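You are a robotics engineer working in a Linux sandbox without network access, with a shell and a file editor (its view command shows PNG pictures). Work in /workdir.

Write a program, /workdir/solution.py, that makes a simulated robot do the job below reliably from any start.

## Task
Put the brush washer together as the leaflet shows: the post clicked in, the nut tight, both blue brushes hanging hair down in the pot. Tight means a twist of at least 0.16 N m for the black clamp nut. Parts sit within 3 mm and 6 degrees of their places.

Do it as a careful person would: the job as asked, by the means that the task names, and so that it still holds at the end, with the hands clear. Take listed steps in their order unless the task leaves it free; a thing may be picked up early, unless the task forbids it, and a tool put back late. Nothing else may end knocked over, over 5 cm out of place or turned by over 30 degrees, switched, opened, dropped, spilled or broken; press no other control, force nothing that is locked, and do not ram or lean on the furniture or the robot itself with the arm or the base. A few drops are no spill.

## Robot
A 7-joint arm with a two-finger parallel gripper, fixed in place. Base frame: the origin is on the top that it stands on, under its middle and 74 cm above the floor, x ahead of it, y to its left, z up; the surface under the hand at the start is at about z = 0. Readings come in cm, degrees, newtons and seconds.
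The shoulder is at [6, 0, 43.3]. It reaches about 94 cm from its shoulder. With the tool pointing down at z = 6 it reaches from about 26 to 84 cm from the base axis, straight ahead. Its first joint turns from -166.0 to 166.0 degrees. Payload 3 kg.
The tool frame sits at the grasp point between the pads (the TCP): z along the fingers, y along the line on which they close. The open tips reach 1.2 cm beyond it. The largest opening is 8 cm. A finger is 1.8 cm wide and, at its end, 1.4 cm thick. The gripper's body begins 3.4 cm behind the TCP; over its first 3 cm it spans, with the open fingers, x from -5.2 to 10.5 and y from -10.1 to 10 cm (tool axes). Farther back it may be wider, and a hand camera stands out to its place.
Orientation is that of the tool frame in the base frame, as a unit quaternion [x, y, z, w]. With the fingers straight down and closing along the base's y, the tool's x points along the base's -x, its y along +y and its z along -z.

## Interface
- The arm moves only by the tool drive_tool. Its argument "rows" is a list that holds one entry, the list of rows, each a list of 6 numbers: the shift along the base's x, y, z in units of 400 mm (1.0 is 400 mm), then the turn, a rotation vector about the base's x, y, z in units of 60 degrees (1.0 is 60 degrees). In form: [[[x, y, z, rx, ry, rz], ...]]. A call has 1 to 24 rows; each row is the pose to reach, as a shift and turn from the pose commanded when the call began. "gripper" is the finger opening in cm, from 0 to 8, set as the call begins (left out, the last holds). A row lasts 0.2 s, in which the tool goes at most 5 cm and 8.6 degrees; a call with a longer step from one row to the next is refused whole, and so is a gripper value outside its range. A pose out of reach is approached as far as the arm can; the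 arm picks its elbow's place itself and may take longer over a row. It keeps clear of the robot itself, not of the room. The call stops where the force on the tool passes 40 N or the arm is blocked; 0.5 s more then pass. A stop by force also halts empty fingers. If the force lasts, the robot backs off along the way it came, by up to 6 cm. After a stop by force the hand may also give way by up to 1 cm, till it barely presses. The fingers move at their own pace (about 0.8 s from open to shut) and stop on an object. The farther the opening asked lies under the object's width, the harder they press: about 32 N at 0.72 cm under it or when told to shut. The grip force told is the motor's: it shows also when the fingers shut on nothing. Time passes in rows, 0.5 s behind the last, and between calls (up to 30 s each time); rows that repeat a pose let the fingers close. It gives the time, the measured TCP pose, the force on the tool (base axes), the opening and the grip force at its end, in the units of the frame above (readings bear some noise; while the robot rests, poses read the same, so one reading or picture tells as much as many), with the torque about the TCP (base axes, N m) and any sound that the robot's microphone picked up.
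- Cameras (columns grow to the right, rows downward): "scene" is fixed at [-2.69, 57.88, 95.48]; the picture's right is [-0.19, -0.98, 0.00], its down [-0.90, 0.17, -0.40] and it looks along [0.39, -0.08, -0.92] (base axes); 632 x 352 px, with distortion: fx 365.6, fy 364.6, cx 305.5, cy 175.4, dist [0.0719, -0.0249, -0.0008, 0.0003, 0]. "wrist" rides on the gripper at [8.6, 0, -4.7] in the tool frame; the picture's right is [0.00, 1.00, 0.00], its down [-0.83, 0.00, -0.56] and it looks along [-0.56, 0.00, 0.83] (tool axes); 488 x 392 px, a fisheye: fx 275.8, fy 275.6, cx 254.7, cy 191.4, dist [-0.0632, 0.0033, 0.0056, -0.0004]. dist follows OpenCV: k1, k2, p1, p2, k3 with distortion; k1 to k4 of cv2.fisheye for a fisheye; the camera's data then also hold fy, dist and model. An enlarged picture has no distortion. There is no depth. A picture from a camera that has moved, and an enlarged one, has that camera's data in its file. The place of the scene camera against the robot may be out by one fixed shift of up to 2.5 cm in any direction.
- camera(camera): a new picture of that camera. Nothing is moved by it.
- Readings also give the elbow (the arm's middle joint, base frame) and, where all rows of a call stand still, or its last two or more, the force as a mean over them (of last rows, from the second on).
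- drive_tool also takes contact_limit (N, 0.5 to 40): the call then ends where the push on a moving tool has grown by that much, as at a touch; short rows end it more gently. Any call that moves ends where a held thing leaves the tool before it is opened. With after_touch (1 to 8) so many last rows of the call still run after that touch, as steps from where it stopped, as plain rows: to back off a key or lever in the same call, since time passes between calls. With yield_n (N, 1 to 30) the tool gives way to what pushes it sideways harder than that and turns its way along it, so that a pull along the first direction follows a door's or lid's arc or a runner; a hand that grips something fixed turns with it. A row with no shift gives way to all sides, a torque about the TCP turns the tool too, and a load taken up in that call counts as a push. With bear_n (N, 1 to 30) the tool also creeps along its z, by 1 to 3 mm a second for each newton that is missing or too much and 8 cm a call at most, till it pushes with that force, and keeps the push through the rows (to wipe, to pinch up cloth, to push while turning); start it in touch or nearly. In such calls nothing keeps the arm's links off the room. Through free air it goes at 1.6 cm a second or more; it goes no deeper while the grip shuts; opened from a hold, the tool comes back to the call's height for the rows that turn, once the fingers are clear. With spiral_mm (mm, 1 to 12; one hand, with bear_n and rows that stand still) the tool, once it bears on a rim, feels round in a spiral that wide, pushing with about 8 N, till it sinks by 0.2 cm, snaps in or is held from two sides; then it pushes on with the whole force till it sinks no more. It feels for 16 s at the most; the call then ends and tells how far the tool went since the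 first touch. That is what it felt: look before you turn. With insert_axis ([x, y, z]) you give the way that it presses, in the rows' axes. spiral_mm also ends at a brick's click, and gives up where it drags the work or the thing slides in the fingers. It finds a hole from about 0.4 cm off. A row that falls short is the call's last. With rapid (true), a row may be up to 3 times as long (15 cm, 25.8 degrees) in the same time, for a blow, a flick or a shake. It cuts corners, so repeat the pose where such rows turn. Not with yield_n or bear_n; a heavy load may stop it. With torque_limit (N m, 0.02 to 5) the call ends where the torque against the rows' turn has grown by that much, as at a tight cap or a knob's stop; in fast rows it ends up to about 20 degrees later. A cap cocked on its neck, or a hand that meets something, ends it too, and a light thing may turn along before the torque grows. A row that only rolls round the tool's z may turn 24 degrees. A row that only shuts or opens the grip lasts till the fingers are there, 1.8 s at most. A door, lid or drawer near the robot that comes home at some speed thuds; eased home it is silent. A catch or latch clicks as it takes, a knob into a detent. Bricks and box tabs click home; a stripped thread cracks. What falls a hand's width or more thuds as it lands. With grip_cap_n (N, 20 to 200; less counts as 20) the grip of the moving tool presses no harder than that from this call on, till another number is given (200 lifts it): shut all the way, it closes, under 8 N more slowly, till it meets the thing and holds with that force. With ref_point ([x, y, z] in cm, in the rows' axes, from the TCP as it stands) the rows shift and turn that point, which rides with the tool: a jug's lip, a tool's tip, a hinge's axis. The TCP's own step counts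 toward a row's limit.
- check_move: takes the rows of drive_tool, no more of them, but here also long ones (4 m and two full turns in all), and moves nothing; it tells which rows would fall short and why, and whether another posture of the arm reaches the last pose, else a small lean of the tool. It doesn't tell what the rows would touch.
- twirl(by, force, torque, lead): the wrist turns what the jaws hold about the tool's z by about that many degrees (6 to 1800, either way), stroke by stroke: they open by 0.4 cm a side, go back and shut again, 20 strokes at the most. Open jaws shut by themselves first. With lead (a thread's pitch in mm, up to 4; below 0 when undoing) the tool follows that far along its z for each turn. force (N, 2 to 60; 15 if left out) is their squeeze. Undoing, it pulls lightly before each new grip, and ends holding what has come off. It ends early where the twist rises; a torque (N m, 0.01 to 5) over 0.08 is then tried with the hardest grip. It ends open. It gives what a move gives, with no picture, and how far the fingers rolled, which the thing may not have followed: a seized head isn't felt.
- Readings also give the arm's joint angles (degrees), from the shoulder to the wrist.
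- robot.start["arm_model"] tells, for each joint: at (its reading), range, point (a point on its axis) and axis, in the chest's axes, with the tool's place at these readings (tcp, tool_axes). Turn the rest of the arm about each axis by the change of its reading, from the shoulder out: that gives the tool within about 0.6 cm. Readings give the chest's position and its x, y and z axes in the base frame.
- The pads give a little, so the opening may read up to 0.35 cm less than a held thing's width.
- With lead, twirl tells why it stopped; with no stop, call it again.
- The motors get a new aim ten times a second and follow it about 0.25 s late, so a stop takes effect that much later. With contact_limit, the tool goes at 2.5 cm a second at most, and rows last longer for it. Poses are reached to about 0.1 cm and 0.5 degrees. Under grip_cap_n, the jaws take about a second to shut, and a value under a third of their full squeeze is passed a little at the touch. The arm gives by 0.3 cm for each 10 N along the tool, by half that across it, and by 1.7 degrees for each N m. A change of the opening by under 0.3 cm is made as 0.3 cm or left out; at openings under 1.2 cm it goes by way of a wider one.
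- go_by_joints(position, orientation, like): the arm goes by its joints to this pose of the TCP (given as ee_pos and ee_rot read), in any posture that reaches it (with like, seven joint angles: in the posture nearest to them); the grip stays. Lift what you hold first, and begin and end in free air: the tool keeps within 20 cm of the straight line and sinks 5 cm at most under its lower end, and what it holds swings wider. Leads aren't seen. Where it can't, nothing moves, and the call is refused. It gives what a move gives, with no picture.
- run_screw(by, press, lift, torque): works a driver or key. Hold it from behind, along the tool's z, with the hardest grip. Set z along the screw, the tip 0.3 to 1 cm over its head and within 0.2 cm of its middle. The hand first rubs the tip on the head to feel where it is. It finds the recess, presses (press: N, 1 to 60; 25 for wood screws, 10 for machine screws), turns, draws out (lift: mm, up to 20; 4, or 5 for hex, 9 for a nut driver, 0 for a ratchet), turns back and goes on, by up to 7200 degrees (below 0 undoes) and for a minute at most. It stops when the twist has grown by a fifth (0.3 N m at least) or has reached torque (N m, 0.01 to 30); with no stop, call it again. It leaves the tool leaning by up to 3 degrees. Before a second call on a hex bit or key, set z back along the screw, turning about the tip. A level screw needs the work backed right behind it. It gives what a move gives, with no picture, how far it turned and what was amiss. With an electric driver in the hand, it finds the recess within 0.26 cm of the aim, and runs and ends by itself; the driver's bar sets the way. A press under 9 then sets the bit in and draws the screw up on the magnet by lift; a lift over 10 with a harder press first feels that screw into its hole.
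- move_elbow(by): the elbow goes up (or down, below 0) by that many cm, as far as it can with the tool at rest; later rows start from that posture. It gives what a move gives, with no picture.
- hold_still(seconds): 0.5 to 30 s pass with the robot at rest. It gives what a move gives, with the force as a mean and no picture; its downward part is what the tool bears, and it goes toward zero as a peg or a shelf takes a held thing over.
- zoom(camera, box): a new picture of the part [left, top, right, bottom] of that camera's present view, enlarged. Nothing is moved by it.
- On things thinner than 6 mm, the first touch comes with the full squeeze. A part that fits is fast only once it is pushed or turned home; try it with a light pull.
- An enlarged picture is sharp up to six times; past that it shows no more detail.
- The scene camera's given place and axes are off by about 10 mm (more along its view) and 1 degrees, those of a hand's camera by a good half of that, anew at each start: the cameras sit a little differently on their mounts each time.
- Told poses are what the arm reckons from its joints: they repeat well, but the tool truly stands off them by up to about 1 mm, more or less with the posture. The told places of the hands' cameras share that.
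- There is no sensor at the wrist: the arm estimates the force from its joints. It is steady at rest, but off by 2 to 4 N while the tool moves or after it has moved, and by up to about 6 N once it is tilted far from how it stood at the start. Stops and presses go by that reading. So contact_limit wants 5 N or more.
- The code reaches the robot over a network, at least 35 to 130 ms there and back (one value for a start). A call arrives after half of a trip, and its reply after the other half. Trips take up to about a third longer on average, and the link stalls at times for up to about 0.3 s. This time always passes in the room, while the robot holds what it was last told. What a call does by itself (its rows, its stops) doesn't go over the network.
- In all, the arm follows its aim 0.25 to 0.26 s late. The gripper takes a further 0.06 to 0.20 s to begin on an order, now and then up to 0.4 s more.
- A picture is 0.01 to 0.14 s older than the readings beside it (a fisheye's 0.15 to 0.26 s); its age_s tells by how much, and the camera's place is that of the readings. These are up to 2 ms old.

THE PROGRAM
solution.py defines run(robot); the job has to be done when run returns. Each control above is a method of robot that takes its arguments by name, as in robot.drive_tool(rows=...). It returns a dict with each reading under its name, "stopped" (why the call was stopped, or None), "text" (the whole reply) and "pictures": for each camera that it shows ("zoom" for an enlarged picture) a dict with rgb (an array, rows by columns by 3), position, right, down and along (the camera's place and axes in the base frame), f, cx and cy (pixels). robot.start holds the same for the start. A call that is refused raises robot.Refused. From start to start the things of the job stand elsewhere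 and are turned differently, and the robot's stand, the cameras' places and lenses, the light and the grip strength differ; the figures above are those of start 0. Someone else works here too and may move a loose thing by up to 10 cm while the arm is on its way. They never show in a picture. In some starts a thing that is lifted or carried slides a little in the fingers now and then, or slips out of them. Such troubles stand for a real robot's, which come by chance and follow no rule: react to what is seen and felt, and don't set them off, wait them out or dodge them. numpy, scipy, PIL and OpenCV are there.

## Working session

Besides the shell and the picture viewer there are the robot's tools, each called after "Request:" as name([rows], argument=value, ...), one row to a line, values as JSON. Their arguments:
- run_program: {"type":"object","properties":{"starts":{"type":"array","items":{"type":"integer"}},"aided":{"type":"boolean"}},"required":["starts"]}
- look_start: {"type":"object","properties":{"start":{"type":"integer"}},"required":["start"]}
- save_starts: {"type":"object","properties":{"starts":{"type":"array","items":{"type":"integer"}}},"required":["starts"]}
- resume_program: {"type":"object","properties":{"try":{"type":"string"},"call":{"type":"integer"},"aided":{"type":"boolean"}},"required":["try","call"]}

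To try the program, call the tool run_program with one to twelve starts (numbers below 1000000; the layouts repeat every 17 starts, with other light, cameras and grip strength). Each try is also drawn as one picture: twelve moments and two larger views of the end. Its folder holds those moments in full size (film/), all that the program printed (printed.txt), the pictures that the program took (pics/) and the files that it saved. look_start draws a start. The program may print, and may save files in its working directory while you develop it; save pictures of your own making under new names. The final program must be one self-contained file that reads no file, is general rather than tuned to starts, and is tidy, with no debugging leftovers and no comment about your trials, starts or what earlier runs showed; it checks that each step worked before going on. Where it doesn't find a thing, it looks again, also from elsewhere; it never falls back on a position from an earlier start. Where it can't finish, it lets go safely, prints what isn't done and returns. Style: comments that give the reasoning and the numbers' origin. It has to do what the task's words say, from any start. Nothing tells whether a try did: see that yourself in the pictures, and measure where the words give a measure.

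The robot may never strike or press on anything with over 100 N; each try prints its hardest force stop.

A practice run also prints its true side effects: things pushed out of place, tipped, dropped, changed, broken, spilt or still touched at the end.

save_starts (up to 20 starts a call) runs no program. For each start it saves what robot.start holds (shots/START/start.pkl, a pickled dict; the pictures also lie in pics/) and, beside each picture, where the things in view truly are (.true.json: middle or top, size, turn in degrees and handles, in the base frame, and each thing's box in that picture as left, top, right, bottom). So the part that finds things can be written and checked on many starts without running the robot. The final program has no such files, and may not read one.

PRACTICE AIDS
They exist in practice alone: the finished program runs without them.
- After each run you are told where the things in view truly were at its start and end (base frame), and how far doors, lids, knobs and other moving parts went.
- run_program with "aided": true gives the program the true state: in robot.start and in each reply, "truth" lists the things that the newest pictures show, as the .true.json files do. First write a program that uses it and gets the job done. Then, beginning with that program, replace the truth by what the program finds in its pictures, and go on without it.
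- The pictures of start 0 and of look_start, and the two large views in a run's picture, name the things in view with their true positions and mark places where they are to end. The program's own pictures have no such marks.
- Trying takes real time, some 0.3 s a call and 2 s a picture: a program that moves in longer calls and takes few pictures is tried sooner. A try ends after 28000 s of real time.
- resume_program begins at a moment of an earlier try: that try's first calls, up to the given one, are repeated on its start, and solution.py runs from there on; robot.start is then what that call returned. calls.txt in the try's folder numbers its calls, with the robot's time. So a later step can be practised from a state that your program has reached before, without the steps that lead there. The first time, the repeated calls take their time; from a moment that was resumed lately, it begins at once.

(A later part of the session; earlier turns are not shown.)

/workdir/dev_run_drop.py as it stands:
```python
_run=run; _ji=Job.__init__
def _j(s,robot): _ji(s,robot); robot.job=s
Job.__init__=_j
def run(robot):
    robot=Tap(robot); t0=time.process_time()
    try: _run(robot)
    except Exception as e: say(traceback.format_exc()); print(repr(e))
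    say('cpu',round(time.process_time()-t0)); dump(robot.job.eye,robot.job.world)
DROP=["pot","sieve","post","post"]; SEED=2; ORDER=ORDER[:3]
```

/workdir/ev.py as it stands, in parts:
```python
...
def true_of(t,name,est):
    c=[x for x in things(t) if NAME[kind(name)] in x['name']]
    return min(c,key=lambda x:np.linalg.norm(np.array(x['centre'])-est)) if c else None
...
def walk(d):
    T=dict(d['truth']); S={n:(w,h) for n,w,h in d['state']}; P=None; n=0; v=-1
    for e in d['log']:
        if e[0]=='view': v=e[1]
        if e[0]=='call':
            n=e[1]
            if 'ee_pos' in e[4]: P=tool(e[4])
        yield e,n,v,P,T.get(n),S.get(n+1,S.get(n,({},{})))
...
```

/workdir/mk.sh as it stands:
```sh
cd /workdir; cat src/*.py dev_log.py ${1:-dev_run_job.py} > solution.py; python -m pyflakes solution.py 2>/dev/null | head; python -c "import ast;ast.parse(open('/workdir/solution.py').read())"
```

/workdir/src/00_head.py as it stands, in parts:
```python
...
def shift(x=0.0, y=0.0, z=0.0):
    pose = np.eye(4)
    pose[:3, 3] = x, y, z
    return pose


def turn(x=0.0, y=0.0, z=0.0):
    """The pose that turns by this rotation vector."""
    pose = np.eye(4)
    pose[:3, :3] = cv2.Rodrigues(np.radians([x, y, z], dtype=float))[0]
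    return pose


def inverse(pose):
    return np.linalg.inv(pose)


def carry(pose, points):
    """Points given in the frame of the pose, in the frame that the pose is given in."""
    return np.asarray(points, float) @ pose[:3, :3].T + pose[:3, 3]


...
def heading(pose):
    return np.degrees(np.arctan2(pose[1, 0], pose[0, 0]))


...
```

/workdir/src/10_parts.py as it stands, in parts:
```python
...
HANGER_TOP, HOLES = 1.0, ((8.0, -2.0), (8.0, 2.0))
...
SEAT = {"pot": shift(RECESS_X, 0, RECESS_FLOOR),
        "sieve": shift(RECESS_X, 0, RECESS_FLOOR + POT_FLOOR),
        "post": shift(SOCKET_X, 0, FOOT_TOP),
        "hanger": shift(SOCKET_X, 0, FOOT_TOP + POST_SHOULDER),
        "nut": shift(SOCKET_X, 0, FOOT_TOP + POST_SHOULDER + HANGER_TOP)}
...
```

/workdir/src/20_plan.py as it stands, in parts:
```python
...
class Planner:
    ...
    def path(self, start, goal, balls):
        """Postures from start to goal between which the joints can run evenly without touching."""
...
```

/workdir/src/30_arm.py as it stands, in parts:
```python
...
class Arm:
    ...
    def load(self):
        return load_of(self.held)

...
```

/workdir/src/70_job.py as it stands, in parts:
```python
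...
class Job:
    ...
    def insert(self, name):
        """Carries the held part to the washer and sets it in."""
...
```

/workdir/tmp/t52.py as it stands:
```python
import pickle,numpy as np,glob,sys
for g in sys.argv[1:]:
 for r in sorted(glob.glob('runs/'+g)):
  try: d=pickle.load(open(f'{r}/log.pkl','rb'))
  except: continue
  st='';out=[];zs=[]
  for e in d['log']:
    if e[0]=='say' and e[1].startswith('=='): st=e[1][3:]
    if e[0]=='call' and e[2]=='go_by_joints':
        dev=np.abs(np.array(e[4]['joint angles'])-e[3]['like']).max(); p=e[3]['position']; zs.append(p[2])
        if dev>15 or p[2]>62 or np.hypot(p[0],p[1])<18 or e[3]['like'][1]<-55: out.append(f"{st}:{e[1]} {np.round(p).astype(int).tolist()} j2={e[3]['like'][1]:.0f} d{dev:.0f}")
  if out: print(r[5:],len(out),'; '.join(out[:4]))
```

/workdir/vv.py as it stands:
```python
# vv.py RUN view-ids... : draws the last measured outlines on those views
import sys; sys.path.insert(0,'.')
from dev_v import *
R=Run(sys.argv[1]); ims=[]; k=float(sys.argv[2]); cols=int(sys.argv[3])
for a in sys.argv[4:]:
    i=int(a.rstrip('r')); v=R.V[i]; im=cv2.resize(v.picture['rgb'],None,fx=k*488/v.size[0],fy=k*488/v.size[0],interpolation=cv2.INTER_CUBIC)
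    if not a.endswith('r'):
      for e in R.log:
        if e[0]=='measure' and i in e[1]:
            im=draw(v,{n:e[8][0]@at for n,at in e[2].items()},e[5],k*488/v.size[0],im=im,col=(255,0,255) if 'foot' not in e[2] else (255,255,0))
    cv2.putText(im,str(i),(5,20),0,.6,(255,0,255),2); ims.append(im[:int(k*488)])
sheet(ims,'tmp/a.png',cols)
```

Request:
run_program(starts=[208,209,210,211,212,213,214,215,216,217,222], aided=true)

```text
start 208: the program ran to its end; ended at 726 s after 448 calls; force stops 0; side effects: none; picture: runs/027_start208/film.png
truly, at the start (base frame, cm): brush washer foot middle [9.0, 50.5, 0.9], turned 22.0 degrees; steel rinsing pot middle [18.3, 24.9, 3.0], turned 1.0 degrees; rinsing sieve middle [27.7, 44.2, 3.5], turned -176.0 degrees; red brush hanger middle [30.7, 77.5, 0.5], turned -88.0 degrees; blue wash brush middle [42.6, 43.2, 1.6], turned -31.0 degrees; blue wash brush middle [46.7, 40.7, 1.6], turned -31.0 degrees; square washer post middle [23.5, 56.7, 7.3], turned -92.0 degrees; black clamp nut middle [31.5, 66.1, 0.7], turned 164.0 degrees; double brush rest middle [44.3, 41.5, 0.8], turned -121.0 degrees
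truly, at the end (base frame, cm): brush washer foot middle [9.0, 50.5, 0.9], turned 22.0 degrees; steel rinsing pot middle [11.3, 51.6, 4.0], turned 56.0 degrees; rinsing sieve middle [11.3, 51.5, 4.9], turned 175.0 degrees; red brush hanger middle [7.7, 49.9, 12.3], turned 22.0 degrees; blue wash brush middle [10.7, 53.3, 12.8], turned -158.0 degrees; blue wash brush middle [12.0, 49.5, 12.8], turned -159.0 degrees; square washer post middle [3.9, 48.4, 7.1], turned -68.0 degrees; black clamp nut middle [3.9, 48.4, 13.5], turned 175.0 degrees
The brush washer is put together.

start 209: the program ran to its end; ended at 935 s after 577 calls; force stops 0; side effects: none; picture: runs/027_start209/film.png
truly, at the start (base frame, cm): brush washer foot middle [48.1, 22.4, 0.9], turned -139.0 degrees; steel rinsing pot middle [30.7, 17.1, 3.0], turned 61.0 degrees; rinsing sieve middle [49.5, -10.6, 3.5], turned 56.0 degrees; red brush hanger middle [64.0, 35.6, 0.5], turned -145.0 degrees; blue wash brush middle [35.7, 3.2, 1.6], turned -27.0 degrees; blue wash brush middle [39.9, 1.0, 1.6], turned -27.0 degrees; square washer post middle [39.6, 35.2, 7.3], turned -142.0 degrees; black clamp nut middle [61.5, 15.9, 0.7], turned 106.0 degrees; double brush rest middle [37.5, 1.6, 0.8], turned -118.0 degrees
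truly, at the end (base frame, cm): brush washer foot middle [48.1, 22.5, 0.9], turned -138.0 degrees; steel rinsing pot middle [46.2, 21.0, 4.0], turned 102.0 degrees; rinsing sieve middle [46.3, 21.0, 4.9], turned 99.0 degrees; red brush hanger middle [49.2, 23.5, 12.3], turned -138.0 degrees; blue wash brush middle [45.0, 22.3, 12.8], turned -48.0 degrees; blue wash brush middle [47.5, 19.5, 12.8], turned 116.0 degrees; square washer post middle [52.2, 26.2, 7.1], turned -138.0 degrees; black clamp nut middle [52.2, 26.2, 13.5], turned 90.0 degrees
Setback: the sieve is not between the fingers.
Setback: the sieve slipped out of the fingers.
The brush washer is put together.

start 210: the program ran to its end; ended at 812 s after 499 calls; force stops 0; side effects: none; picture: runs/027_start210/film.png
truly, at the start (base frame, cm): brush washer foot middle [21.0, 46.1, 0.9], turned 45.0 degrees; steel rinsing pot middle [37.3, 42.1, 3.0], turned -48.0 degrees; rinsing sieve middle [44.9, 53.9, 3.5], turned 90.0 degrees; red brush hanger middle [2.1, 33.9, 0.5], turned 3.0 degrees; blue wash brush middle [35.3, 69.8, 1.6], turned 97.0 degrees; blue wash brush middle [34.7, 74.5, 1.6], turned 97.0 degrees; square washer post middle [28.9, 28.2, 7.3], turned 83.0 degrees; black clamp nut middle [8.2, 50.4, 0.7], turned 105.0 degrees; small peg block middle [28.9, 28.2, 1.0], turned 83.0 degrees
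truly, at the end (base frame, cm): brush washer foot middle [21.0, 46.1, 0.9], turned 45.0 degrees; steel rinsing pot middle [22.7, 47.9, 4.0], turned -32.0 degrees; rinsing sieve middle [22.8, 47.9, 4.9], turned 106.0 degrees; red brush hanger middle [19.9, 45.0, 12.3], turned 44.0 degrees; blue wash brush middle [21.4, 49.2, 12.8], turned -142.0 degrees; blue wash brush middle [24.1, 46.3, 12.8], turned 104.0 degrees; square washer post middle [17.1, 42.2, 7.1], turned 135.0 degrees; black clamp nut middle [17.1, 42.2, 13.5], turned 67.0 degrees
Setback: the hanger did not go into its place.
The brush washer is put together.

start 211: the program ran to its end; ended at 870 s after 504 calls; force stops 0; side effects: none; picture: runs/027_start211/film.png
truly, at the start (base frame, cm): brush washer foot middle [71.3, 16.4, 0.9], turned -82.0 degrees; steel rinsing pot middle [55.6, 53.5, 3.0], turned 89.0 degrees; rinsing sieve middle [56.6, 18.7, 3.5], turned 159.0 degrees; red brush hanger middle [31.0, 20.4, 0.5], turned 13.0 degrees; blue wash brush middle [72.5, 35.4, 1.6], turned 97.0 degrees; blue wash brush middle [71.9, 40.1, 1.6], turned 97.0 degrees; square washer post middle [43.7, 27.2, 7.3], turned -14.0 degrees; black clamp nut middle [50.8, 35.2, 0.7], turned 153.0 degrees; leaflet middle [14.5, 44.6, 13.3], turned -12.0 degrees; small peg block middle [43.7, 27.2, 1.0], turned -14.0 degrees
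truly, at the end (base frame, cm): brush washer foot middle [71.3, 16.4, 0.9], turned -82.0 degrees; steel rinsing pot middle [71.7, 13.9, 4.0], turned 37.0 degrees; rinsing sieve middle [71.6, 13.9, 4.9], turned 137.0 degrees; red brush hanger middle [71.1, 17.8, 12.3], turned -83.0 degrees; blue wash brush middle [69.6, 13.7, 12.8], turned 97.0 degrees; blue wash brush middle [73.5, 14.2, 12.8], turned 71.0 degrees; square washer post middle [70.5, 21.8, 7.1], turned 8.0 degrees; black clamp nut middle [70.5, 21.8, 13.5], turned 106.0 degrees
Setback: the pot slipped out of the fingers.
The brush washer is put together.

start 212: the program ran to its end; ended at 698 s after 445 calls; force stops 0; side effects: none; picture: runs/027_start212/film.png
truly, at the start (base frame, cm): brush washer foot middle [29.3, 51.1, 0.9], turned -166.0 degrees; steel rinsing pot middle [6.4, 46.6, 3.0], turned -93.0 degrees; rinsing sieve middle [55.6, 35.0, 3.5], turned 65.0 degrees; red brush hanger middle [35.3, 73.3, 0.5], turned -106.0 degrees; blue wash brush middle [29.4, 30.0, 1.6], turned 21.0 degrees; blue wash brush middle [33.9, 31.7, 1.6], turned 21.0 degrees; square washer post middle [17.5, 66.8, 7.3], turned -83.0 degrees; black clamp nut middle [13.7, 56.4, 0.7], turned -100.0 degrees; double brush rest middle [31.9, 30.3, 0.8], turned -69.0 degrees; leaflet middle [52.6, 63.1, 13.3], turned -88.0 degrees
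truly, at the end (base frame, cm): brush washer foot middle [29.3, 51.1, 0.9], turned -166.0 degrees; steel rinsing pot middle [26.9, 50.5, 4.0], turned -109.0 degrees; rinsing sieve middle [26.9, 50.6, 4.9], turned 108.0 degrees; red brush hanger middle [30.7, 51.5, 12.3], turned -167.0 degrees; blue wash brush middle [27.4, 48.7, 12.8], turned 103.0 degrees; blue wash brush middle [26.4, 52.5, 12.8], turned 14.0 degrees; square washer post middle [34.6, 52.4, 7.1], turned -76.0 degrees; black clamp nut middle [34.6, 52.4, 13.5], turned -122.0 degrees
The brush washer is put together.

start 213: the program ran to its end; ended at 723 s after 451 calls; force stops 0; side effects: none; picture: runs/027_start213/film.png
truly, at the start (base frame, cm): brush washer foot middle [49.2, 24.0, 0.9], turned -7.0 degrees; steel rinsing pot middle [64.1, 4.8, 3.0], turned -165.0 degrees; rinsing sieve middle [81.9, 7.0, 3.5], turned -5.0 degrees; red brush hanger middle [18.8, 24.4, 0.5], turned -32.0 degrees; blue wash brush middle [66.5, 36.1, 1.6], turned 69.0 degrees; blue wash brush middle [68.2, 40.6, 1.6], turned 69.0 degrees; square washer post middle [32.9, 19.4, 7.3], turned -21.0 degrees; black clamp nut middle [34.5, 11.2, 0.7], turned -174.0 degrees; small peg block middle [32.9, 19.4, 1.0], turned -21.0 degrees
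truly, at the end (base frame, cm): brush washer foot middle [49.2, 23.9, 0.9], turned -7.0 degrees; steel rinsing pot middle [51.6, 23.7, 4.0], turned -139.0 degrees; rinsing sieve middle [51.7, 23.6, 4.9], turned 18.0 degrees; red brush hanger middle [47.7, 24.1, 12.3], turned -7.0 degrees; blue wash brush middle [52.0, 25.5, 12.8], turned 147.0 degrees; blue wash brush middle [51.4, 21.7, 12.8], turned 83.0 degrees; square washer post middle [43.8, 24.6, 7.1], turned -7.0 degrees; black clamp nut middle [43.8, 24.6, 13.5], turned 98.0 degrees
The brush washer is put together.

start 214: the program ran to its end; ended at 689 s after 444 calls; force stops 0; side effects: none; picture: runs/027_start214/film.png
truly, at the start (base frame, cm): brush washer foot middle [20.4, 47.3, 0.9], turned 162.0 degrees; steel rinsing pot middle [7.1, 31.8, 3.0], turned -73.0 degrees; rinsing sieve middle [41.7, 32.3, 3.5], turned -136.0 degrees; red brush hanger middle [5.2, 76.0, 0.5], turned -63.0 degrees; blue wash brush middle [24.4, 27.8, 1.6], turned -24.0 degrees; blue wash brush middle [28.8, 25.9, 1.6], turned -24.0 degrees; square washer post middle [3.0, 62.4, 7.3], turned -117.0 degrees; black clamp nut middle [16.2, 61.1, 0.7], turned -178.0 degrees; double brush rest middle [26.3, 26.3, 0.8], turned -114.0 degrees
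truly, at the end (base frame, cm): brush washer foot middle [20.4, 47.3, 0.9], turned 162.0 degrees; steel rinsing pot middle [18.0, 48.2, 4.0], turned -92.0 degrees; rinsing sieve middle [17.9, 48.1, 4.9], turned -93.0 degrees; red brush hanger middle [21.8, 46.9, 12.3], turned 161.0 degrees; blue wash brush middle [17.5, 46.3, 12.8], turned -19.0 degrees; blue wash brush middle [18.7, 50.1, 12.8], turned -19.0 degrees; square washer post middle [25.6, 45.6, 7.1], turned -108.0 degrees; black clamp nut middle [25.6, 45.6, 13.5], turned 137.0 degrees
The brush washer is put together.

start 215: the program ran to its end; ended at 807 s after 503 calls; force stops 0; side effects: none; picture: runs/027_start215/film.png
truly, at the start (base frame, cm): brush washer foot middle [52.1, 17.9, 0.9], turned 82.0 degrees; steel rinsing pot middle [29.7, 9.4, 3.0], turned 115.0 degrees; rinsing sieve middle [45.3, 2.1, 3.5], turned -107.0 degrees; red brush hanger middle [77.0, 28.0, 0.5], turned -151.0 degrees; blue wash brush middle [48.9, -9.2, 1.6], turned -21.0 degrees; blue wash brush middle [53.4, -10.9, 1.6], turned -21.0 degrees; square washer post middle [59.0, 34.1, 7.3], turned -162.0 degrees; black clamp nut middle [72.8, 39.0, 0.7], turned 46.0 degrees; double brush rest middle [50.9, -10.6, 0.8], turned -111.0 degrees
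truly, at the end (base frame, cm): brush washer foot middle [52.1, 17.8, 0.9], turned 81.0 degrees; steel rinsing pot middle [52.6, 20.3, 4.0], turned -132.0 degrees; rinsing sieve middle [52.5, 20.3, 4.9], turned -85.0 degrees; red brush hanger middle [51.9, 16.4, 12.3], turned 81.0 degrees; blue wash brush middle [50.5, 20.7, 12.8], turned -99.0 degrees; blue wash brush middle [54.5, 20.0, 12.8], turned -100.0 degrees; square washer post middle [51.2, 12.4, 7.1], turned 172.0 degrees; black clamp nut middle [51.2, 12.4, 13.5], turned -64.0 degrees
Setback: the post slipped out of the fingers.
The brush washer is put together.

start 216: the program ran to its end; ended at 720 s after 450 calls; force stops 0; side effects: none; picture: runs/027_start216/film.png
truly, at the start (base frame, cm): brush washer foot middle [52.6, 17.7, 0.9], turned -96.0 degrees; steel rinsing pot middle [54.5, 35.8, 3.0], turned -170.0 degrees; rinsing sieve middle [79.7, 0.4, 3.5], turned -68.0 degrees; red brush hanger middle [28.7, -0.5, 0.5], turned -8.0 degrees; blue wash brush middle [81.6, 15.8, 1.6], turned 74.0 degrees; blue wash brush middle [83.0, 20.5, 1.6], turned 74.0 degrees; square washer post middle [42.0, 1.1, 7.3], turned -13.0 degrees; black clamp nut middle [31.6, 11.5, 0.7], turned 126.0 degrees; leaflet middle [25.2, 41.0, 13.3], turned -11.0 degrees; small peg block middle [42.0, 1.1, 1.0], turned -13.0 degrees
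truly, at the end (base frame, cm): brush washer foot middle [52.6, 17.7, 0.9], turned -96.0 degrees; steel rinsing pot middle [52.3, 15.3, 4.0], turned 155.0 degrees; rinsing sieve middle [52.3, 15.3, 4.9], turned -44.0 degrees; red brush hanger middle [52.7, 19.2, 12.3], turned -96.0 degrees; blue wash brush middle [50.3, 15.4, 12.8], turned 83.0 degrees; blue wash brush middle [54.2, 15.1, 12.8], turned 99.0 degrees; square washer post middle [53.2, 23.2, 7.1], turned -6.0 degrees; black clamp nut middle [53.2, 23.2, 13.5], turned 5.0 degrees
The brush washer is put together.

start 217: the program ran to its end; ended at 695 s after 431 calls; force stops 0; side effects: none; picture: runs/027_start217/film.png
truly, at the start (base frame, cm): brush washer foot middle [13.7, 49.8, 0.9], turned 94.0 degrees; steel rinsing pot middle [15.8, 31.7, 3.0], turned -89.0 degrees; rinsing sieve middle [-0.6, 39.9, 3.5], turned 155.0 degrees; red brush hanger middle [1.5, 74.7, 0.5], turned -85.0 degrees; blue wash brush middle [34.6, 36.3, 1.6], turned 36.0 degrees; blue wash brush middle [38.5, 39.1, 1.6], turned 36.0 degrees; square washer post middle [6.4, 64.3, 7.3], turned -84.0 degrees; black clamp nut middle [25.3, 67.2, 0.7], turned -55.0 degrees; small peg block middle [6.4, 64.3, 1.0], turned -84.0 degrees
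truly, at the end (base frame, cm): brush washer foot middle [13.8, 49.7, 0.9], turned 94.0 degrees; steel rinsing pot middle [13.6, 52.2, 4.0], turned -84.0 degrees; rinsing sieve middle [13.9, 52.3, 4.9], turned 132.0 degrees; red brush hanger middle [13.9, 48.3, 12.3], turned 93.0 degrees; blue wash brush middle [15.6, 52.2, 12.8], turned 139.0 degrees; blue wash brush middle [11.7, 52.1, 12.8], turned 15.0 degrees; square washer post middle [14.1, 44.3, 7.1], turned -86.0 degrees; black clamp nut middle [14.1, 44.3, 13.5], turned -30.0 degrees
The brush washer is put together.

start 222: the program ran to its end; ended at 717 s after 445 calls; force stops 0; side effects: none; picture: runs/027_start222/film.png
truly, at the start (base frame, cm): brush washer foot middle [19.8, 51.2, 0.9], turned -47.0 degrees; steel rinsing pot middle [21.5, 33.5, 3.0], turned -10.0 degrees; rinsing sieve middle [26.9, 22.1, 3.5], turned -123.0 degrees; red brush hanger middle [14.8, 79.9, 0.5], turned -98.0 degrees; blue wash brush middle [36.8, 27.8, 1.6], turned 0.0 degrees; blue wash brush middle [41.6, 27.9, 1.6], turned 0.0 degrees; square washer post middle [23.2, 68.0, 7.3], turned -117.0 degrees; black clamp nut middle [31.9, 69.7, 0.7], turned 61.0 degrees
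truly, at the end (base frame, cm): brush washer foot middle [19.8, 51.2, 0.9], turned -47.0 degrees; steel rinsing pot middle [21.5, 49.5, 4.0], turned 3.0 degrees; rinsing sieve middle [21.6, 49.4, 4.9], turned -109.0 degrees; red brush hanger middle [18.8, 52.3, 12.3], turned -47.0 degrees; blue wash brush middle [22.9, 50.8, 12.8], turned 132.0 degrees; blue wash brush middle [20.0, 48.1, 12.8], turned 133.0 degrees; square washer post middle [16.1, 55.2, 7.1], turned -137.0 degrees; black clamp nut middle [16.1, 55.2, 13.5], turned 56.0 degrees
The brush washer is put together.
```

```bash
cd /workdir; python score.py '027*' | cut -c1-230; python tmp/t52.py '027*'; python ev.py '026*203' 470-520 | cut -c1-170; python - <<'E'
import pickle
d=pickle.load(open('runs/026_start203/log.pkl','rb'))
for e in d['log']:
    if e[0]=='call' and 494<=e[1]<=500: print(e[1],e[2],e[3],e[4].get('ee_pos'),e[4].get('ee_rot'),e[4].get('wrist_force'),e[4].get('stopped'))
E
```

```text
027_208 ok   pot 0.16 sie 0.07 pos 0.04 han 0.07 nut 0.07 y0 b 0.12 b 0.11 725s cpu 83 |  | 
027_209 ok   pot 0.18 sie 0.18 pos 0.03 han 0.05 nut 0.06 y0 b 0.10 b 0.18 935s cpu 169 | the sieve is not between the fingers ; the sieve slipped out of the fingers | hanger
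027_210 ok   pot 0.08 sie 0.05 pos 0.03 han 0.12 nut 0.06 y-1 b 0.10 b 0.18 812s cpu 102 | the hanger did not go into its place | hanger hanger hanger brush
027_211 ok   pot 0.06 sie 0.05 pos 0.05 han 0.03 nut 0.07 y-1 b 0.09 b 0.13 869s cpu 131 | the pot slipped out of the fingers | brush
027_212 ok   pot 0.03 sie 0.11 pos 0.04 han 0.05 nut 0.06 y-1 b 0.16 b 0.07 697s cpu 85 |  | 
027_213 ok   pot 0.13 sie 0.02 pos 0.06 han 0.07 nut 0.08 y0 b 0.10 b 0.10 722s cpu 103 |  | hanger hanger brush brush
027_214 ok   pot 0.13 sie 0.13 pos 0.02 han 0.05 nut 0.05 y-1 b 0.16 b 0.14 688s cpu 81 |  | 
027_215 ok   pot 0.11 sie 0.03 pos 0.05 han 0.03 nut 0.07 y0 b 0.11 b 0.05 807s cpu 125 | the post slipped out of the fingers | hanger brush brush brush brush
027_216 ok   pot 0.09 sie 0.09 pos 0.05 han 0.08 nut 0.07 y0 b 0.05 b 0.16 719s cpu 85 |  | brush
027_217 ok   pot 0.03 sie 0.29 pos 0.11 han 0.04 nut 0.12 y-1 b 0.14 b 0.08 695s cpu 104 |  | brush
027_222 ok   pot 0.13 sie 0.10 pos 0.05 han 0.05 nut 0.07 y0 b 0.10 b 0.11 716s cpu 85 |  | brush
027_start209 1 sieve 1:164 [48, 3, 18] j2=11 d18
027_start210 1 brush 1 0:419 [18, 47, 30] j2=-2 d20
# 026_start203 table -0.11
475 v176 sight brush 1 0.88 [-0.03 0.02 -0.42 -0.01 0.13 -0.0] 
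479 v177 near brush 1 0.83 0.7 [-0.0 0.09 -0.03 0.01 -0.05 -0.0] 
481 v177 width brush 1 1.26 [1.81 2.15 1.71]  H(0.03 -0.02 -0.02) t90
483 v178 bias 0.79 [0.06 -0.0 -0.03 0.0 0.48 0.01]  H(0.03 -0.02 -0.02) t90
486 v179 hold brush 1 0.79 0.78 1.26 [-0.0 -0.0 -0.01 0.0 -0.06 -0.02]  H(-0.01 -0.01 -0.05) t90
490 v180 hold brush 1 0.79 0.82 1.28 [0.0 -0.01 0.05 0.0 -0.02 -0.06]  H(0.09 -0.00 -0.14) t90
493 v181 hold brush 1 0.79 0.79 1.28 [0.0 -0.01 0.05 0.0 -0.0 -0.06]  H(0.05 0.01 -0.09) t90
494 v182 foot 0.81 [-0.05 -0.2 0.05 0.0 0.0 -0.24]  H(0.05 0.01 -0.09) t90 F(0.21 -0.07 -0.18)
498 v182 lower True 0.51 [0.04 0.05 -0.51 -0.16 -0.28 0.09] [ 1.1  1.7 -0.6]  H(0.03 -0.03 -0.08) t90 F(0.21 -0.07 -0.18)
500 v183 hold brush 1 0.79 0.79 1.28 [0.01 0.0 0.04 -0.0 0.05 -0.09] 
500 v183 miss brush 1 0.07 0.47 
502 v183 plan brush 1 [4.2] [[-0.0 0.86 1.6 80.18 -80.18 61.52]] 
509 v185 sight brush 1 0.81 [0.1 0.1 -0.09 0.1 -0.05 0.0] 
514 v187 near brush 1 0.9 0.88 [-0.01 0.1 0.06 0.01 0.06 -0.0] 
516 v187 width brush 1 1.3 [1.63 1.85 2.03]  H(-0.06 -0.03 -0.18) t90
519 v189 bias 0.71 [0.04 -0.01 0.09 0.01 0.12 0.03]  H(-0.06 -0.02 -0.18) t90
494 zoom {'camera': 'wrist', 'box': [4, 217, 133, 345]} None None None None
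495 drive_tool {'contact_limit': 14.0} [29.27, 34.43, 9.55] [-0.258, 0.966, 0.002, 0.002] [2.3, 2.8, -0.3] None
496 drive_tool {'contact_limit': 7.0} [29.25, 34.52, 5.96] [-0.258, 0.966, 0.002, 0.002] [2.2, 3.2, 0.0] None
497 drive_tool {'contact_limit': 7.0} [29.25, 34.54, 2.35] [-0.258, 0.966, 0.002, 0.002] [1.4, 2.5, 0.5] None
498 drive_tool {'contact_limit': 7.0} [29.2, 34.47, 1.24] [-0.258, 0.966, 0.002, 0.002] [1.1, 1.7, -0.6] stopped in row 10: the force on the tool passed its limit at 40 N (the readings are from after the stop); the commanded pose is now the measured one
499 hold_still {'seconds': 0.5} [29.2, 34.47, 1.21] [-0.258, 0.966, 0.002, 0.002] [0.5, 1.6, 0.0] None
500 camera {'camera': 'wrist'} None None None None
```

```bash
cd /workdir && python ev.py '027*217' 80-150 | cut -c1-170; python - <<'E'
import sys; sys.path.insert(0,'.')
from ev import *
for r in sorted(glob.glob('runs/02[67]*')):
  d=pickle.load(open(r+'/log.pkl','rb')); out=[]; last=None; cur={}
  for e,n,v,P,t,(w,h) in walk(d):
    for k in('foot','pot','sieve'):
        x=true_of(t,k,0) if t else None
        if x: cur[k]=x
    if e[0]=='say' and (e[1].startswith('==') or e[1].startswith('cpu')) and len(cur)==3 and 'foot' in w:
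        ft=cur['foot']; yaw=ft['yaw']+180*(np.cos(np.radians(ft['yaw']-heading(w['foot'])))<0); F=shift(*ft['centre'][:2],0)@turn(z=yaw)
        s=carry(inverse(F@SEAT['sieve']),cur['sieve']['centre'])[:2]
        if np.linalg.norm(s)<1: out.append('%.2f'%np.linalg.norm(s))
  print(r[5:],' '.join(out))
E
```

```text
# 027_start217 table -0.09
80 v28 foot 0.78 [0.0 -0.05 0.05 -0.0 0.0 0.04]  F(0.08 -0.03 0.05)
80 v28 try pot 0.61 [-0.03 -0.01 -0.03 0.07 0.01 -2.05] 
80 v28 examine pot 0.61 [-0.03 -0.01 -0.03 0.07 0.01 -2.05] 
80 v28 == sieve 0 
80 v28 plan sieve [1.2] [[0.0 0.0 6.1 0.02 0.02 0.0]] 
86 v30 sight sieve 0.81 [-0.22 0.04 0.06 -0.08 0.03 0.06] 
91 v32 near sieve 0.74 0.65 [-0.01 -0.0 -0.01 -0.15 0.03 0.01] 
93 v32 width sieve 1.36 [ 0.27 -0.1   1.63]  H(0.02 0.06 0.05) t0
96 v34 bias 0.68 [0.03 0.0 -0.02 0.36 0.24 0.0]  H(0.02 0.05 0.05) t0
100 v36 hold sieve 0.68 0.71 1.36 [-0.0 -0.0 -0.01 -0.15 -0.04 -0.0]  H(0.03 0.06 0.04) t0
105 v38 hold sieve 0.68 0.74 1.36 [-0.0 -0.01 -0.01 -0.24 0.09 -0.0]  H(-0.02 0.03 0.05) t0
106 v39 foot 0.74 [0.01 -0.0 0.03 -0.0 0.0 0.06]  H(-0.02 0.03 0.05) t0 F(0.08 -0.02 0.11)
110 v41 hold sieve 0.68 0.74 1.36 [0.0 -0.01 0.0 -0.26 0.0 -0.0]  H(-0.03 0.02 0.07) t0
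111 v42 foot 0.74 [-0.01 0.01 0.04 -0.0 0.0 -0.01]  H(-0.03 0.02 0.07) t0 F(0.07 -0.03 0.10)
114 v42 lower True 0.04 [0.07 0.04 -0.04 0.06 -0.1 -0.32] [-0.2 -0.7 -0.4]  F(0.07 -0.03 0.10)
114 v42 miss sieve 0.06 0.04 
129 v48 foot 0.74 [-0.02 -0.02 0.06 -0.0 0.0 0.03]  F(0.09 -0.05 0.13)
129 v48 try sieve 0.74 [0.04 -0.06 0.02 -0.06 0.02 -0.02] 
129 v48 examine sieve 0.74 [0.04 -0.06 0.02 -0.06 0.02 -0.02] 
129 v48 == post 0 
129 v48 plan post [4.9] [[-0.0 -0.0 9.25 0.04 -0.0 0.0]] 
135 v50 sight post 0.79 [-0.08 -0.01 0.03 0.04 0.02 -0.24] 
140 v52 near post 0.79 0.73 [0.0 -0.0 0.04 0.01 -0.01 -0.04] 
142 v52 width post 1.59 [-0.42 -1.4   0.19]  H(-0.05 -0.04 0.02) t0
145 v54 bias 0.57 [-0.06 -0.01 -0.03 0.07 -0.15 -0.0]  H(-0.05 -0.04 0.02) t0
145 v54 miss post 21.44 0.27  H(-0.05 -0.04 0.02) t0
149 v56 hold post 0.57 0.54 1.6 [-0.0 0.01 -0.02 0.1 -0.21 -0.0]  H(-0.09 -0.01 0.06) t0
026_start200 0.10 0.10 0.10 0.19 0.19 0.19
026_start201 0.11 0.11 0.11 0.03 0.03 0.03
026_start202 0.07 0.07 0.07 0.07 0.07 0.07 0.07
026_start203 0.08 0.08 0.08 0.08 0.08 0.08 0.08 0.08
026_start204 0.15 0.15 0.15 0.15 0.15 0.15
026_start205 0.10 0.10 0.10 0.10 0.10 0.10
026_start206 0.08 0.08 0.08 0.08 0.08 0.08
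026_start207 0.05 0.05 0.05 0.05 0.05 0.05
027_start208 0.07 0.13 0.13 0.07 0.07 0.07
027_start209 0.16 0.16 0.16 0.18 0.18 0.18
027_start210 0.05 0.05 0.05 0.05 0.05 0.05 0.05
027_start211 0.06 0.06 0.06 0.05 0.05 0.05
027_start212 0.13 0.15 0.15 0.11 0.11 0.11
027_start213 0.02 0.02 0.02 0.02 0.02 0.02
027_start214 0.13 0.13 0.13 0.13 0.13 0.13
027_start215 0.06 0.06 0.06 0.06 0.03 0.03 0.03
027_start216 0.04 0.09 0.09 0.09 0.09 0.09
027_start217 0.07 0.07 0.07 0.07 0.07 0.29
027_start222 0.10 0.10 0.10 0.10 0.10 0.10
```

```bash
cd /workdir && python - <<'E'
import sys; sys.path.insert(0,'.')
from ev import *
d=pickle.load(open('runs/027_start217/log.pkl','rb')); last=None
for e,n,v,P,t,(w,h) in walk(d):
    if n<345: continue
    if e[0]=='say' and e[1].split()[0] in('==','lower','miss','slip','hold','plan'): print('    ',n,v,e[1][:130])
    if e[0]=='call' and t:
        s=[(k,x['centre'],x['yaw']) for k in('foot','pot','sieve') for x in [true_of(t,k,0)] if x]
        if len(s)==3 and s!=last: print(n,v,e[2],P[:3,3].round(1),P[:3,2].round(2),s); last=s
E
```

```text
345 128 camera [16.1 48.5 30.5] [ 0.    0.34 -0.94] [('foot', [13.7, 49.8, 0.9], 94.0), ('pot', [13.6, 52.2, 4.0], -84.0), ('sieve', [13.6, 52.3, 4.9], 128.0)]
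     355 134 == brush 2 0
     355 134 plan brush 2 [2.6] [[0.0, 0.26, 1.6, 75.13, -75.13, 65.31]]
     375 142 hold brush 2 0.73 0.82 1.26 [-0.02, -0.0, 0.03, 0.0, -0.16, 0.0]
     381 144 hold brush 2 0.73 0.8 1.26 [0.02, 0.0, 0.01, 0.02, -0.13, 0.08]
     387 147 hold brush 2 0.73 0.83 1.26 [-0.01, -0.0, 0.02, 0.03, -0.15, 0.1]
     391 149 hold brush 2 0.73 0.8 1.26 [-0.02, -0.0, 0.02, 0.03, -0.16, 0.1]
394 149 drive_tool [11.3 52.  16.1] [ 0.99  0.08 -0.14] [('foot', [13.7, 49.8, 0.9], 94.0), ('pot', [13.5, 52.2, 4.0], -84.0), ('sieve', [13.6, 52.3, 4.9], 128.0)]
395 149 drive_tool [11.3 52.1 14.8] [ 0.99  0.08 -0.14] [('foot', [13.8, 49.7, 0.9], 94.0), ('pot', [13.6, 52.2, 4.0], -84.0), ('sieve', [13.9, 52.3, 4.9], 132.0)]
     395 149 lower True 0.35 [0.36, -0.04, -0.02, 0.08, 0.22, -0.36] [-0.3 -2.1  2. ]
     398 151 hold brush 2 0.73 0.76 1.27 [0.21, -0.01, -0.17, 0.04, 0.77, 0.47]
     398 151 slip brush 2 [0.21, -0.01, -0.17, 0.04, 0.77, 0.47]
     399 152 miss brush 2 0.22 0.59
```

```bash
cd /workdir && python - <<'E'
import sys; sys.path.insert(0,'.')
from ev import *
for r in sorted(glob.glob('runs/02[67]*')):
  d=pickle.load(open(r+'/log.pkl','rb')); st=''; o=''; cur={}; 
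  for e,n,v,P,t,(w,h) in walk(d):
    for k in('foot','hanger'):
        x=true_of(t,k,0) if t else None
        if x: cur[k]=x
    if e[0]=='say':
        q=e[1].split()
        if q[0]=='==': st=q[1]
        if st=='brush' and q[0]=='lower': o+=f' | {n} z{q[2]} tz{P[2,2]:.2f}'
        if st=='brush' and q[0]=='miss' and float(q[-2])<1: o+=f' miss {q[-2]} {q[-1]}'
  print(r[5:].replace('start',''),o)
E
python ev.py '027*217' 376-400 | cut -c1-170; python vv.py 027_start217 1 4 148 149 150 151
```

```text
026_200  | 397 z0.03 tz-0.15 miss 0.09 0.03 | 457 z0.01 tz-0.14 miss 0.07 0.01
026_201  | 351 z0.05 tz0.00 miss 0.03 0.05 | 413 z0.05 tz0.00 miss 0.06 0.05
026_202  | 427 z0.1 tz-0.09 miss 0.08 0.1 | 488 z0.23 tz-0.14 miss 0.02 0.23
026_203  | 498 z0.51 tz-1.00 miss 0.07 0.47 | 539 z0.08 tz-0.25 miss 0.09 0.2 | 604 z0.05 tz-0.01 miss 0.07 0.05
026_204  | 335 z0.05 tz-0.42 miss 0.08 0.06 | 393 z-0.02 tz0.00 miss 0.11 -0.02
026_205  | 431 z0.03 tz0.00 miss 0.05 0.02 | 493 z0.02 tz-0.00 miss 0.04 0.02
026_206  | 346 z0.05 tz-0.42 miss 0.13 0.05 | 399 z0.03 tz-0.26 miss 0.05 0.03
026_207  | 372 z0.01 tz-0.00 miss 0.03 0.01 | 433 z0.03 tz0.00 miss 0.1 0.03
027_208  | 351 z0.02 tz-0.14 miss 0.07 0.02 | 412 z-0.02 tz-0.14 miss 0.06 -0.01
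027_209  | 477 z0.07 tz0.00 miss 0.04 0.07 | 540 z0.04 tz-0.14 miss 0.06 0.04
027_210  | 361 z0.45 tz-0.97 miss 0.02 0.45 | 403 z0.05 tz-0.43 miss 0.08 0.04 | 463 z-0.06 tz0.00 miss 0.1 -0.06
027_211  | 405 z-0.03 tz-0.00 miss 0.01 -0.03 | 468 z0.06 tz-0.00 miss 0.05 0.06
027_212  | 345 z0.05 tz0.00 miss 0.06 0.05 | 408 z-0.04 tz0.00 miss 0.09 -0.04
027_213  | 355 z0.03 tz-0.41 miss 0.09 0.03 | 415 z0.06 tz0.00 miss 0.07 0.06
027_214  | 348 z-0.03 tz0.00 miss 0.07 -0.03 | 409 z0.03 tz-0.00 miss 0.05 0.03
027_215  | 405 z0.04 tz-0.26 miss 0.05 0.04 | 468 z-0.07 tz-0.09 miss 0.03 -0.07
027_216  | 354 z-0.11 tz0.27 miss 0.06 -0.11 | 415 z-0.03 tz0.25 miss 0.06 -0.04
027_217  | 334 z0.11 tz-0.14 miss 0.13 0.11 | 395 z0.35 tz-0.14 miss 0.22 0.59
027_222  | 350 z-0.02 tz-0.00 miss 0.07 -0.02 | 411 z-0.1 tz0.00 miss 0.1 -0.13
# 027_start217 table -0.09
381 v144 hold brush 2 0.73 0.8 1.26 [0.02 0.0 0.01 0.02 -0.13 0.08]  H(0.11 -0.05 -0.11) t0
382 v145 foot 0.8 [-0.0 0.08 -0.04 -0.0 0.0 0.18]  H(0.11 -0.05 -0.11) t0 F(0.00 -0.09 0.30)
387 v147 hold brush 2 0.73 0.83 1.26 [-0.01 -0.0 0.02 0.03 -0.15 0.1]  H(0.09 -0.02 -0.10) t0
391 v149 hold brush 2 0.73 0.8 1.26 [-0.02 -0.0 0.02 0.03 -0.16 0.1]  H(0.08 0.03 -0.13) t0
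395 v149 lower True 0.35 [0.36 -0.04 -0.02 0.08 0.22 -0.36] [-0.3 -2.1  2. ]  H(0.34 0.02 -0.12) t2 F(-0.10 0.01 0.30)
398 v151 hold brush 2 0.73 0.76 1.27 [0.21 -0.01 -0.17 0.04 0.77 0.47]  H(0.56 -0.01 -0.27) t2
398 v151 slip brush 2 [0.21 -0.01 -0.17 0.04 0.77 0.47]  H(0.56 -0.01 -0.27) t2
399 v152 foot 0.87 [-0.02 -0.1 -0.04 -0.0 0.0 -0.73]  F(0.01 -0.01 -0.43)
399 v152 miss brush 2 0.22 0.59 
```

View /workdir/tmp/a.png

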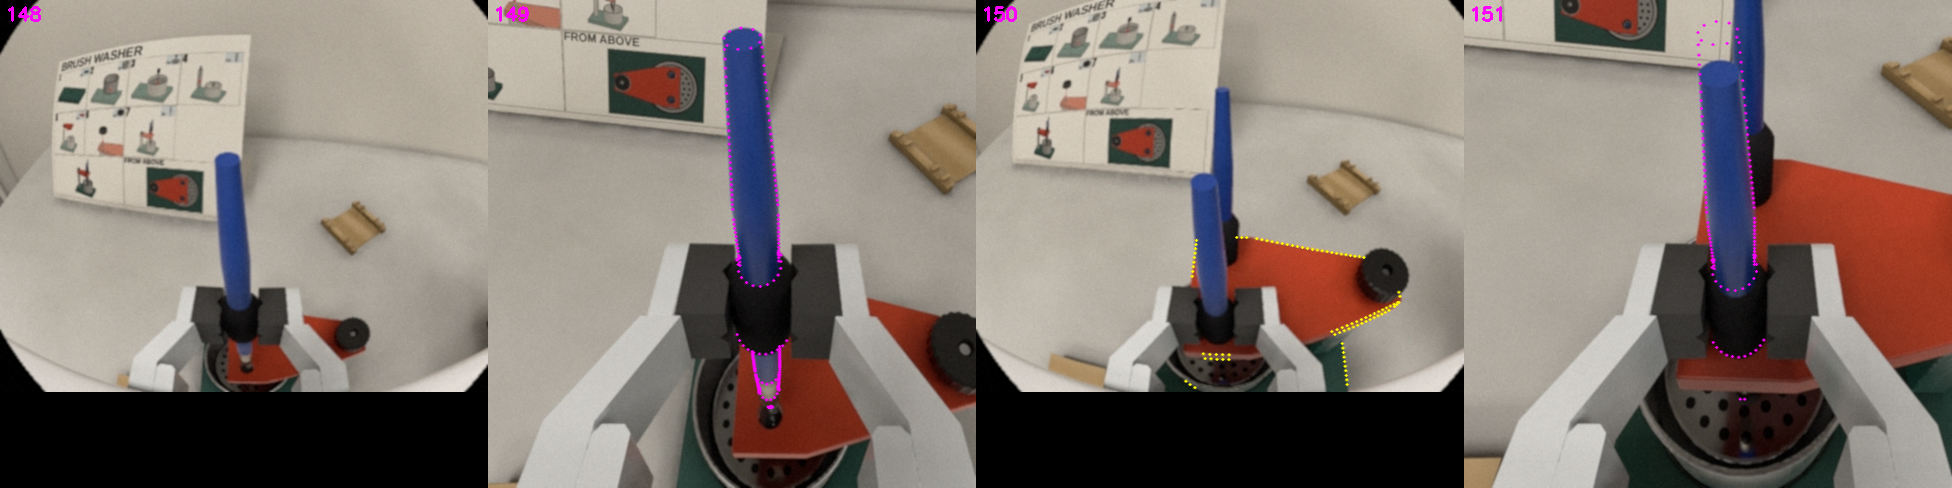

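```bash
cd /workdir && python - <<'E'
import sys; sys.path.insert(0,'.')
from ev import *
A=[]
for r in sorted(glob.glob('runs/02[67]*')+glob.glob('runs/019*')):
  d=pickle.load(open(r+'/log.pkl','rb')); st=''; cur={}; prev=None; hist=[]
  for e,n,v,P,t,(w,h) in walk(d):
    for k in('foot','hanger'):
        x=true_of(t,k,0) if t else None
        if x: cur[k]=x
    if e[0]=='say':
        q=e[1].split()
        if q[0]=='==': st=q[1]
        if st=='brush' and q[0]=='lower' and P[2,2]>-.7 and hist:
            P0,est,tr,hg,wh=[x for x in hist if x[0][2,3]>20][-1]
            yaw=hg['yaw']+180*(np.cos(np.radians(hg['yaw']-heading(wh)))<0); Hh=shift(*hg['centre'])@turn(z=yaw)@shift(-4.05)
            holes=[carry(Hh,(a,b,0.5)) for a,b in HOLES]; eh=[carry(wh,(a,b,1)) for a,b in HOLES]; i=np.argmin([np.linalg.norm((x-est)[:2]) for x in eh])
            R=turn(z=np.degrees(np.arctan2(P0[1,2],P0[0,2])))[:3,:3]
            a=R.T@(est-tr); b=R.T@(eh[i]-holes[i]); A.append(np.r_[a,b,(b-a)[:2]])
    if h and t and e[0]=='call' and list(h)[0].startswith('brush') and 'hanger' in cur:
        (name,hold),=h.items(); est=(P@hold)[:3,3]; x=true_of(t,name,est)
        if x and np.linalg.norm(est-x['centre'])<1: hist.append((P,est,np.array(x['centre']),cur['hanger'],w['hanger']))
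A=np.array(A); print(len(A),'brush err, hole err, aim err (along, left)\n',A.mean(0).round(3),'\n',A.std(0).round(3)); print(np.sort(np.hypot(A[:,6],A[:,7])).round(2))
E
```

```text
44 brush err, hole err, aim err (along, left)
 [-0.091 -0.019  0.025 -0.059 -0.001  0.01   0.032  0.018] 
 [0.063 0.059 0.072 0.06  0.06  0.039 0.074 0.06 ]
[0.01 0.02 0.02 0.03 0.04 0.05 0.05 0.05 0.06 0.06 0.06 0.06 0.06 0.06 0.06 0.06 0.06 0.06 0.07 0.07 0.07 0.07 0.08 0.08 0.08 0.09 0.1  0.11 0.11 0.11 0.11 0.11 0.12 0.12 0.12 0.13 0.13 0.13 0.14
 0.14 0.16 0.19 0.22 0.22]
```

```bash
cd /workdir && cp -r src src_v6 && sed -i 's/^DROP=.*/DROP=["hanger","nut","brush 1","brush 2"]; SEED=5/' dev_run_drop.py && sh mk.sh dev_run_drop.py && tail -1 solution.py
```

```text
DROP=["hanger","nut","brush 1","brush 2"]; SEED=5
```

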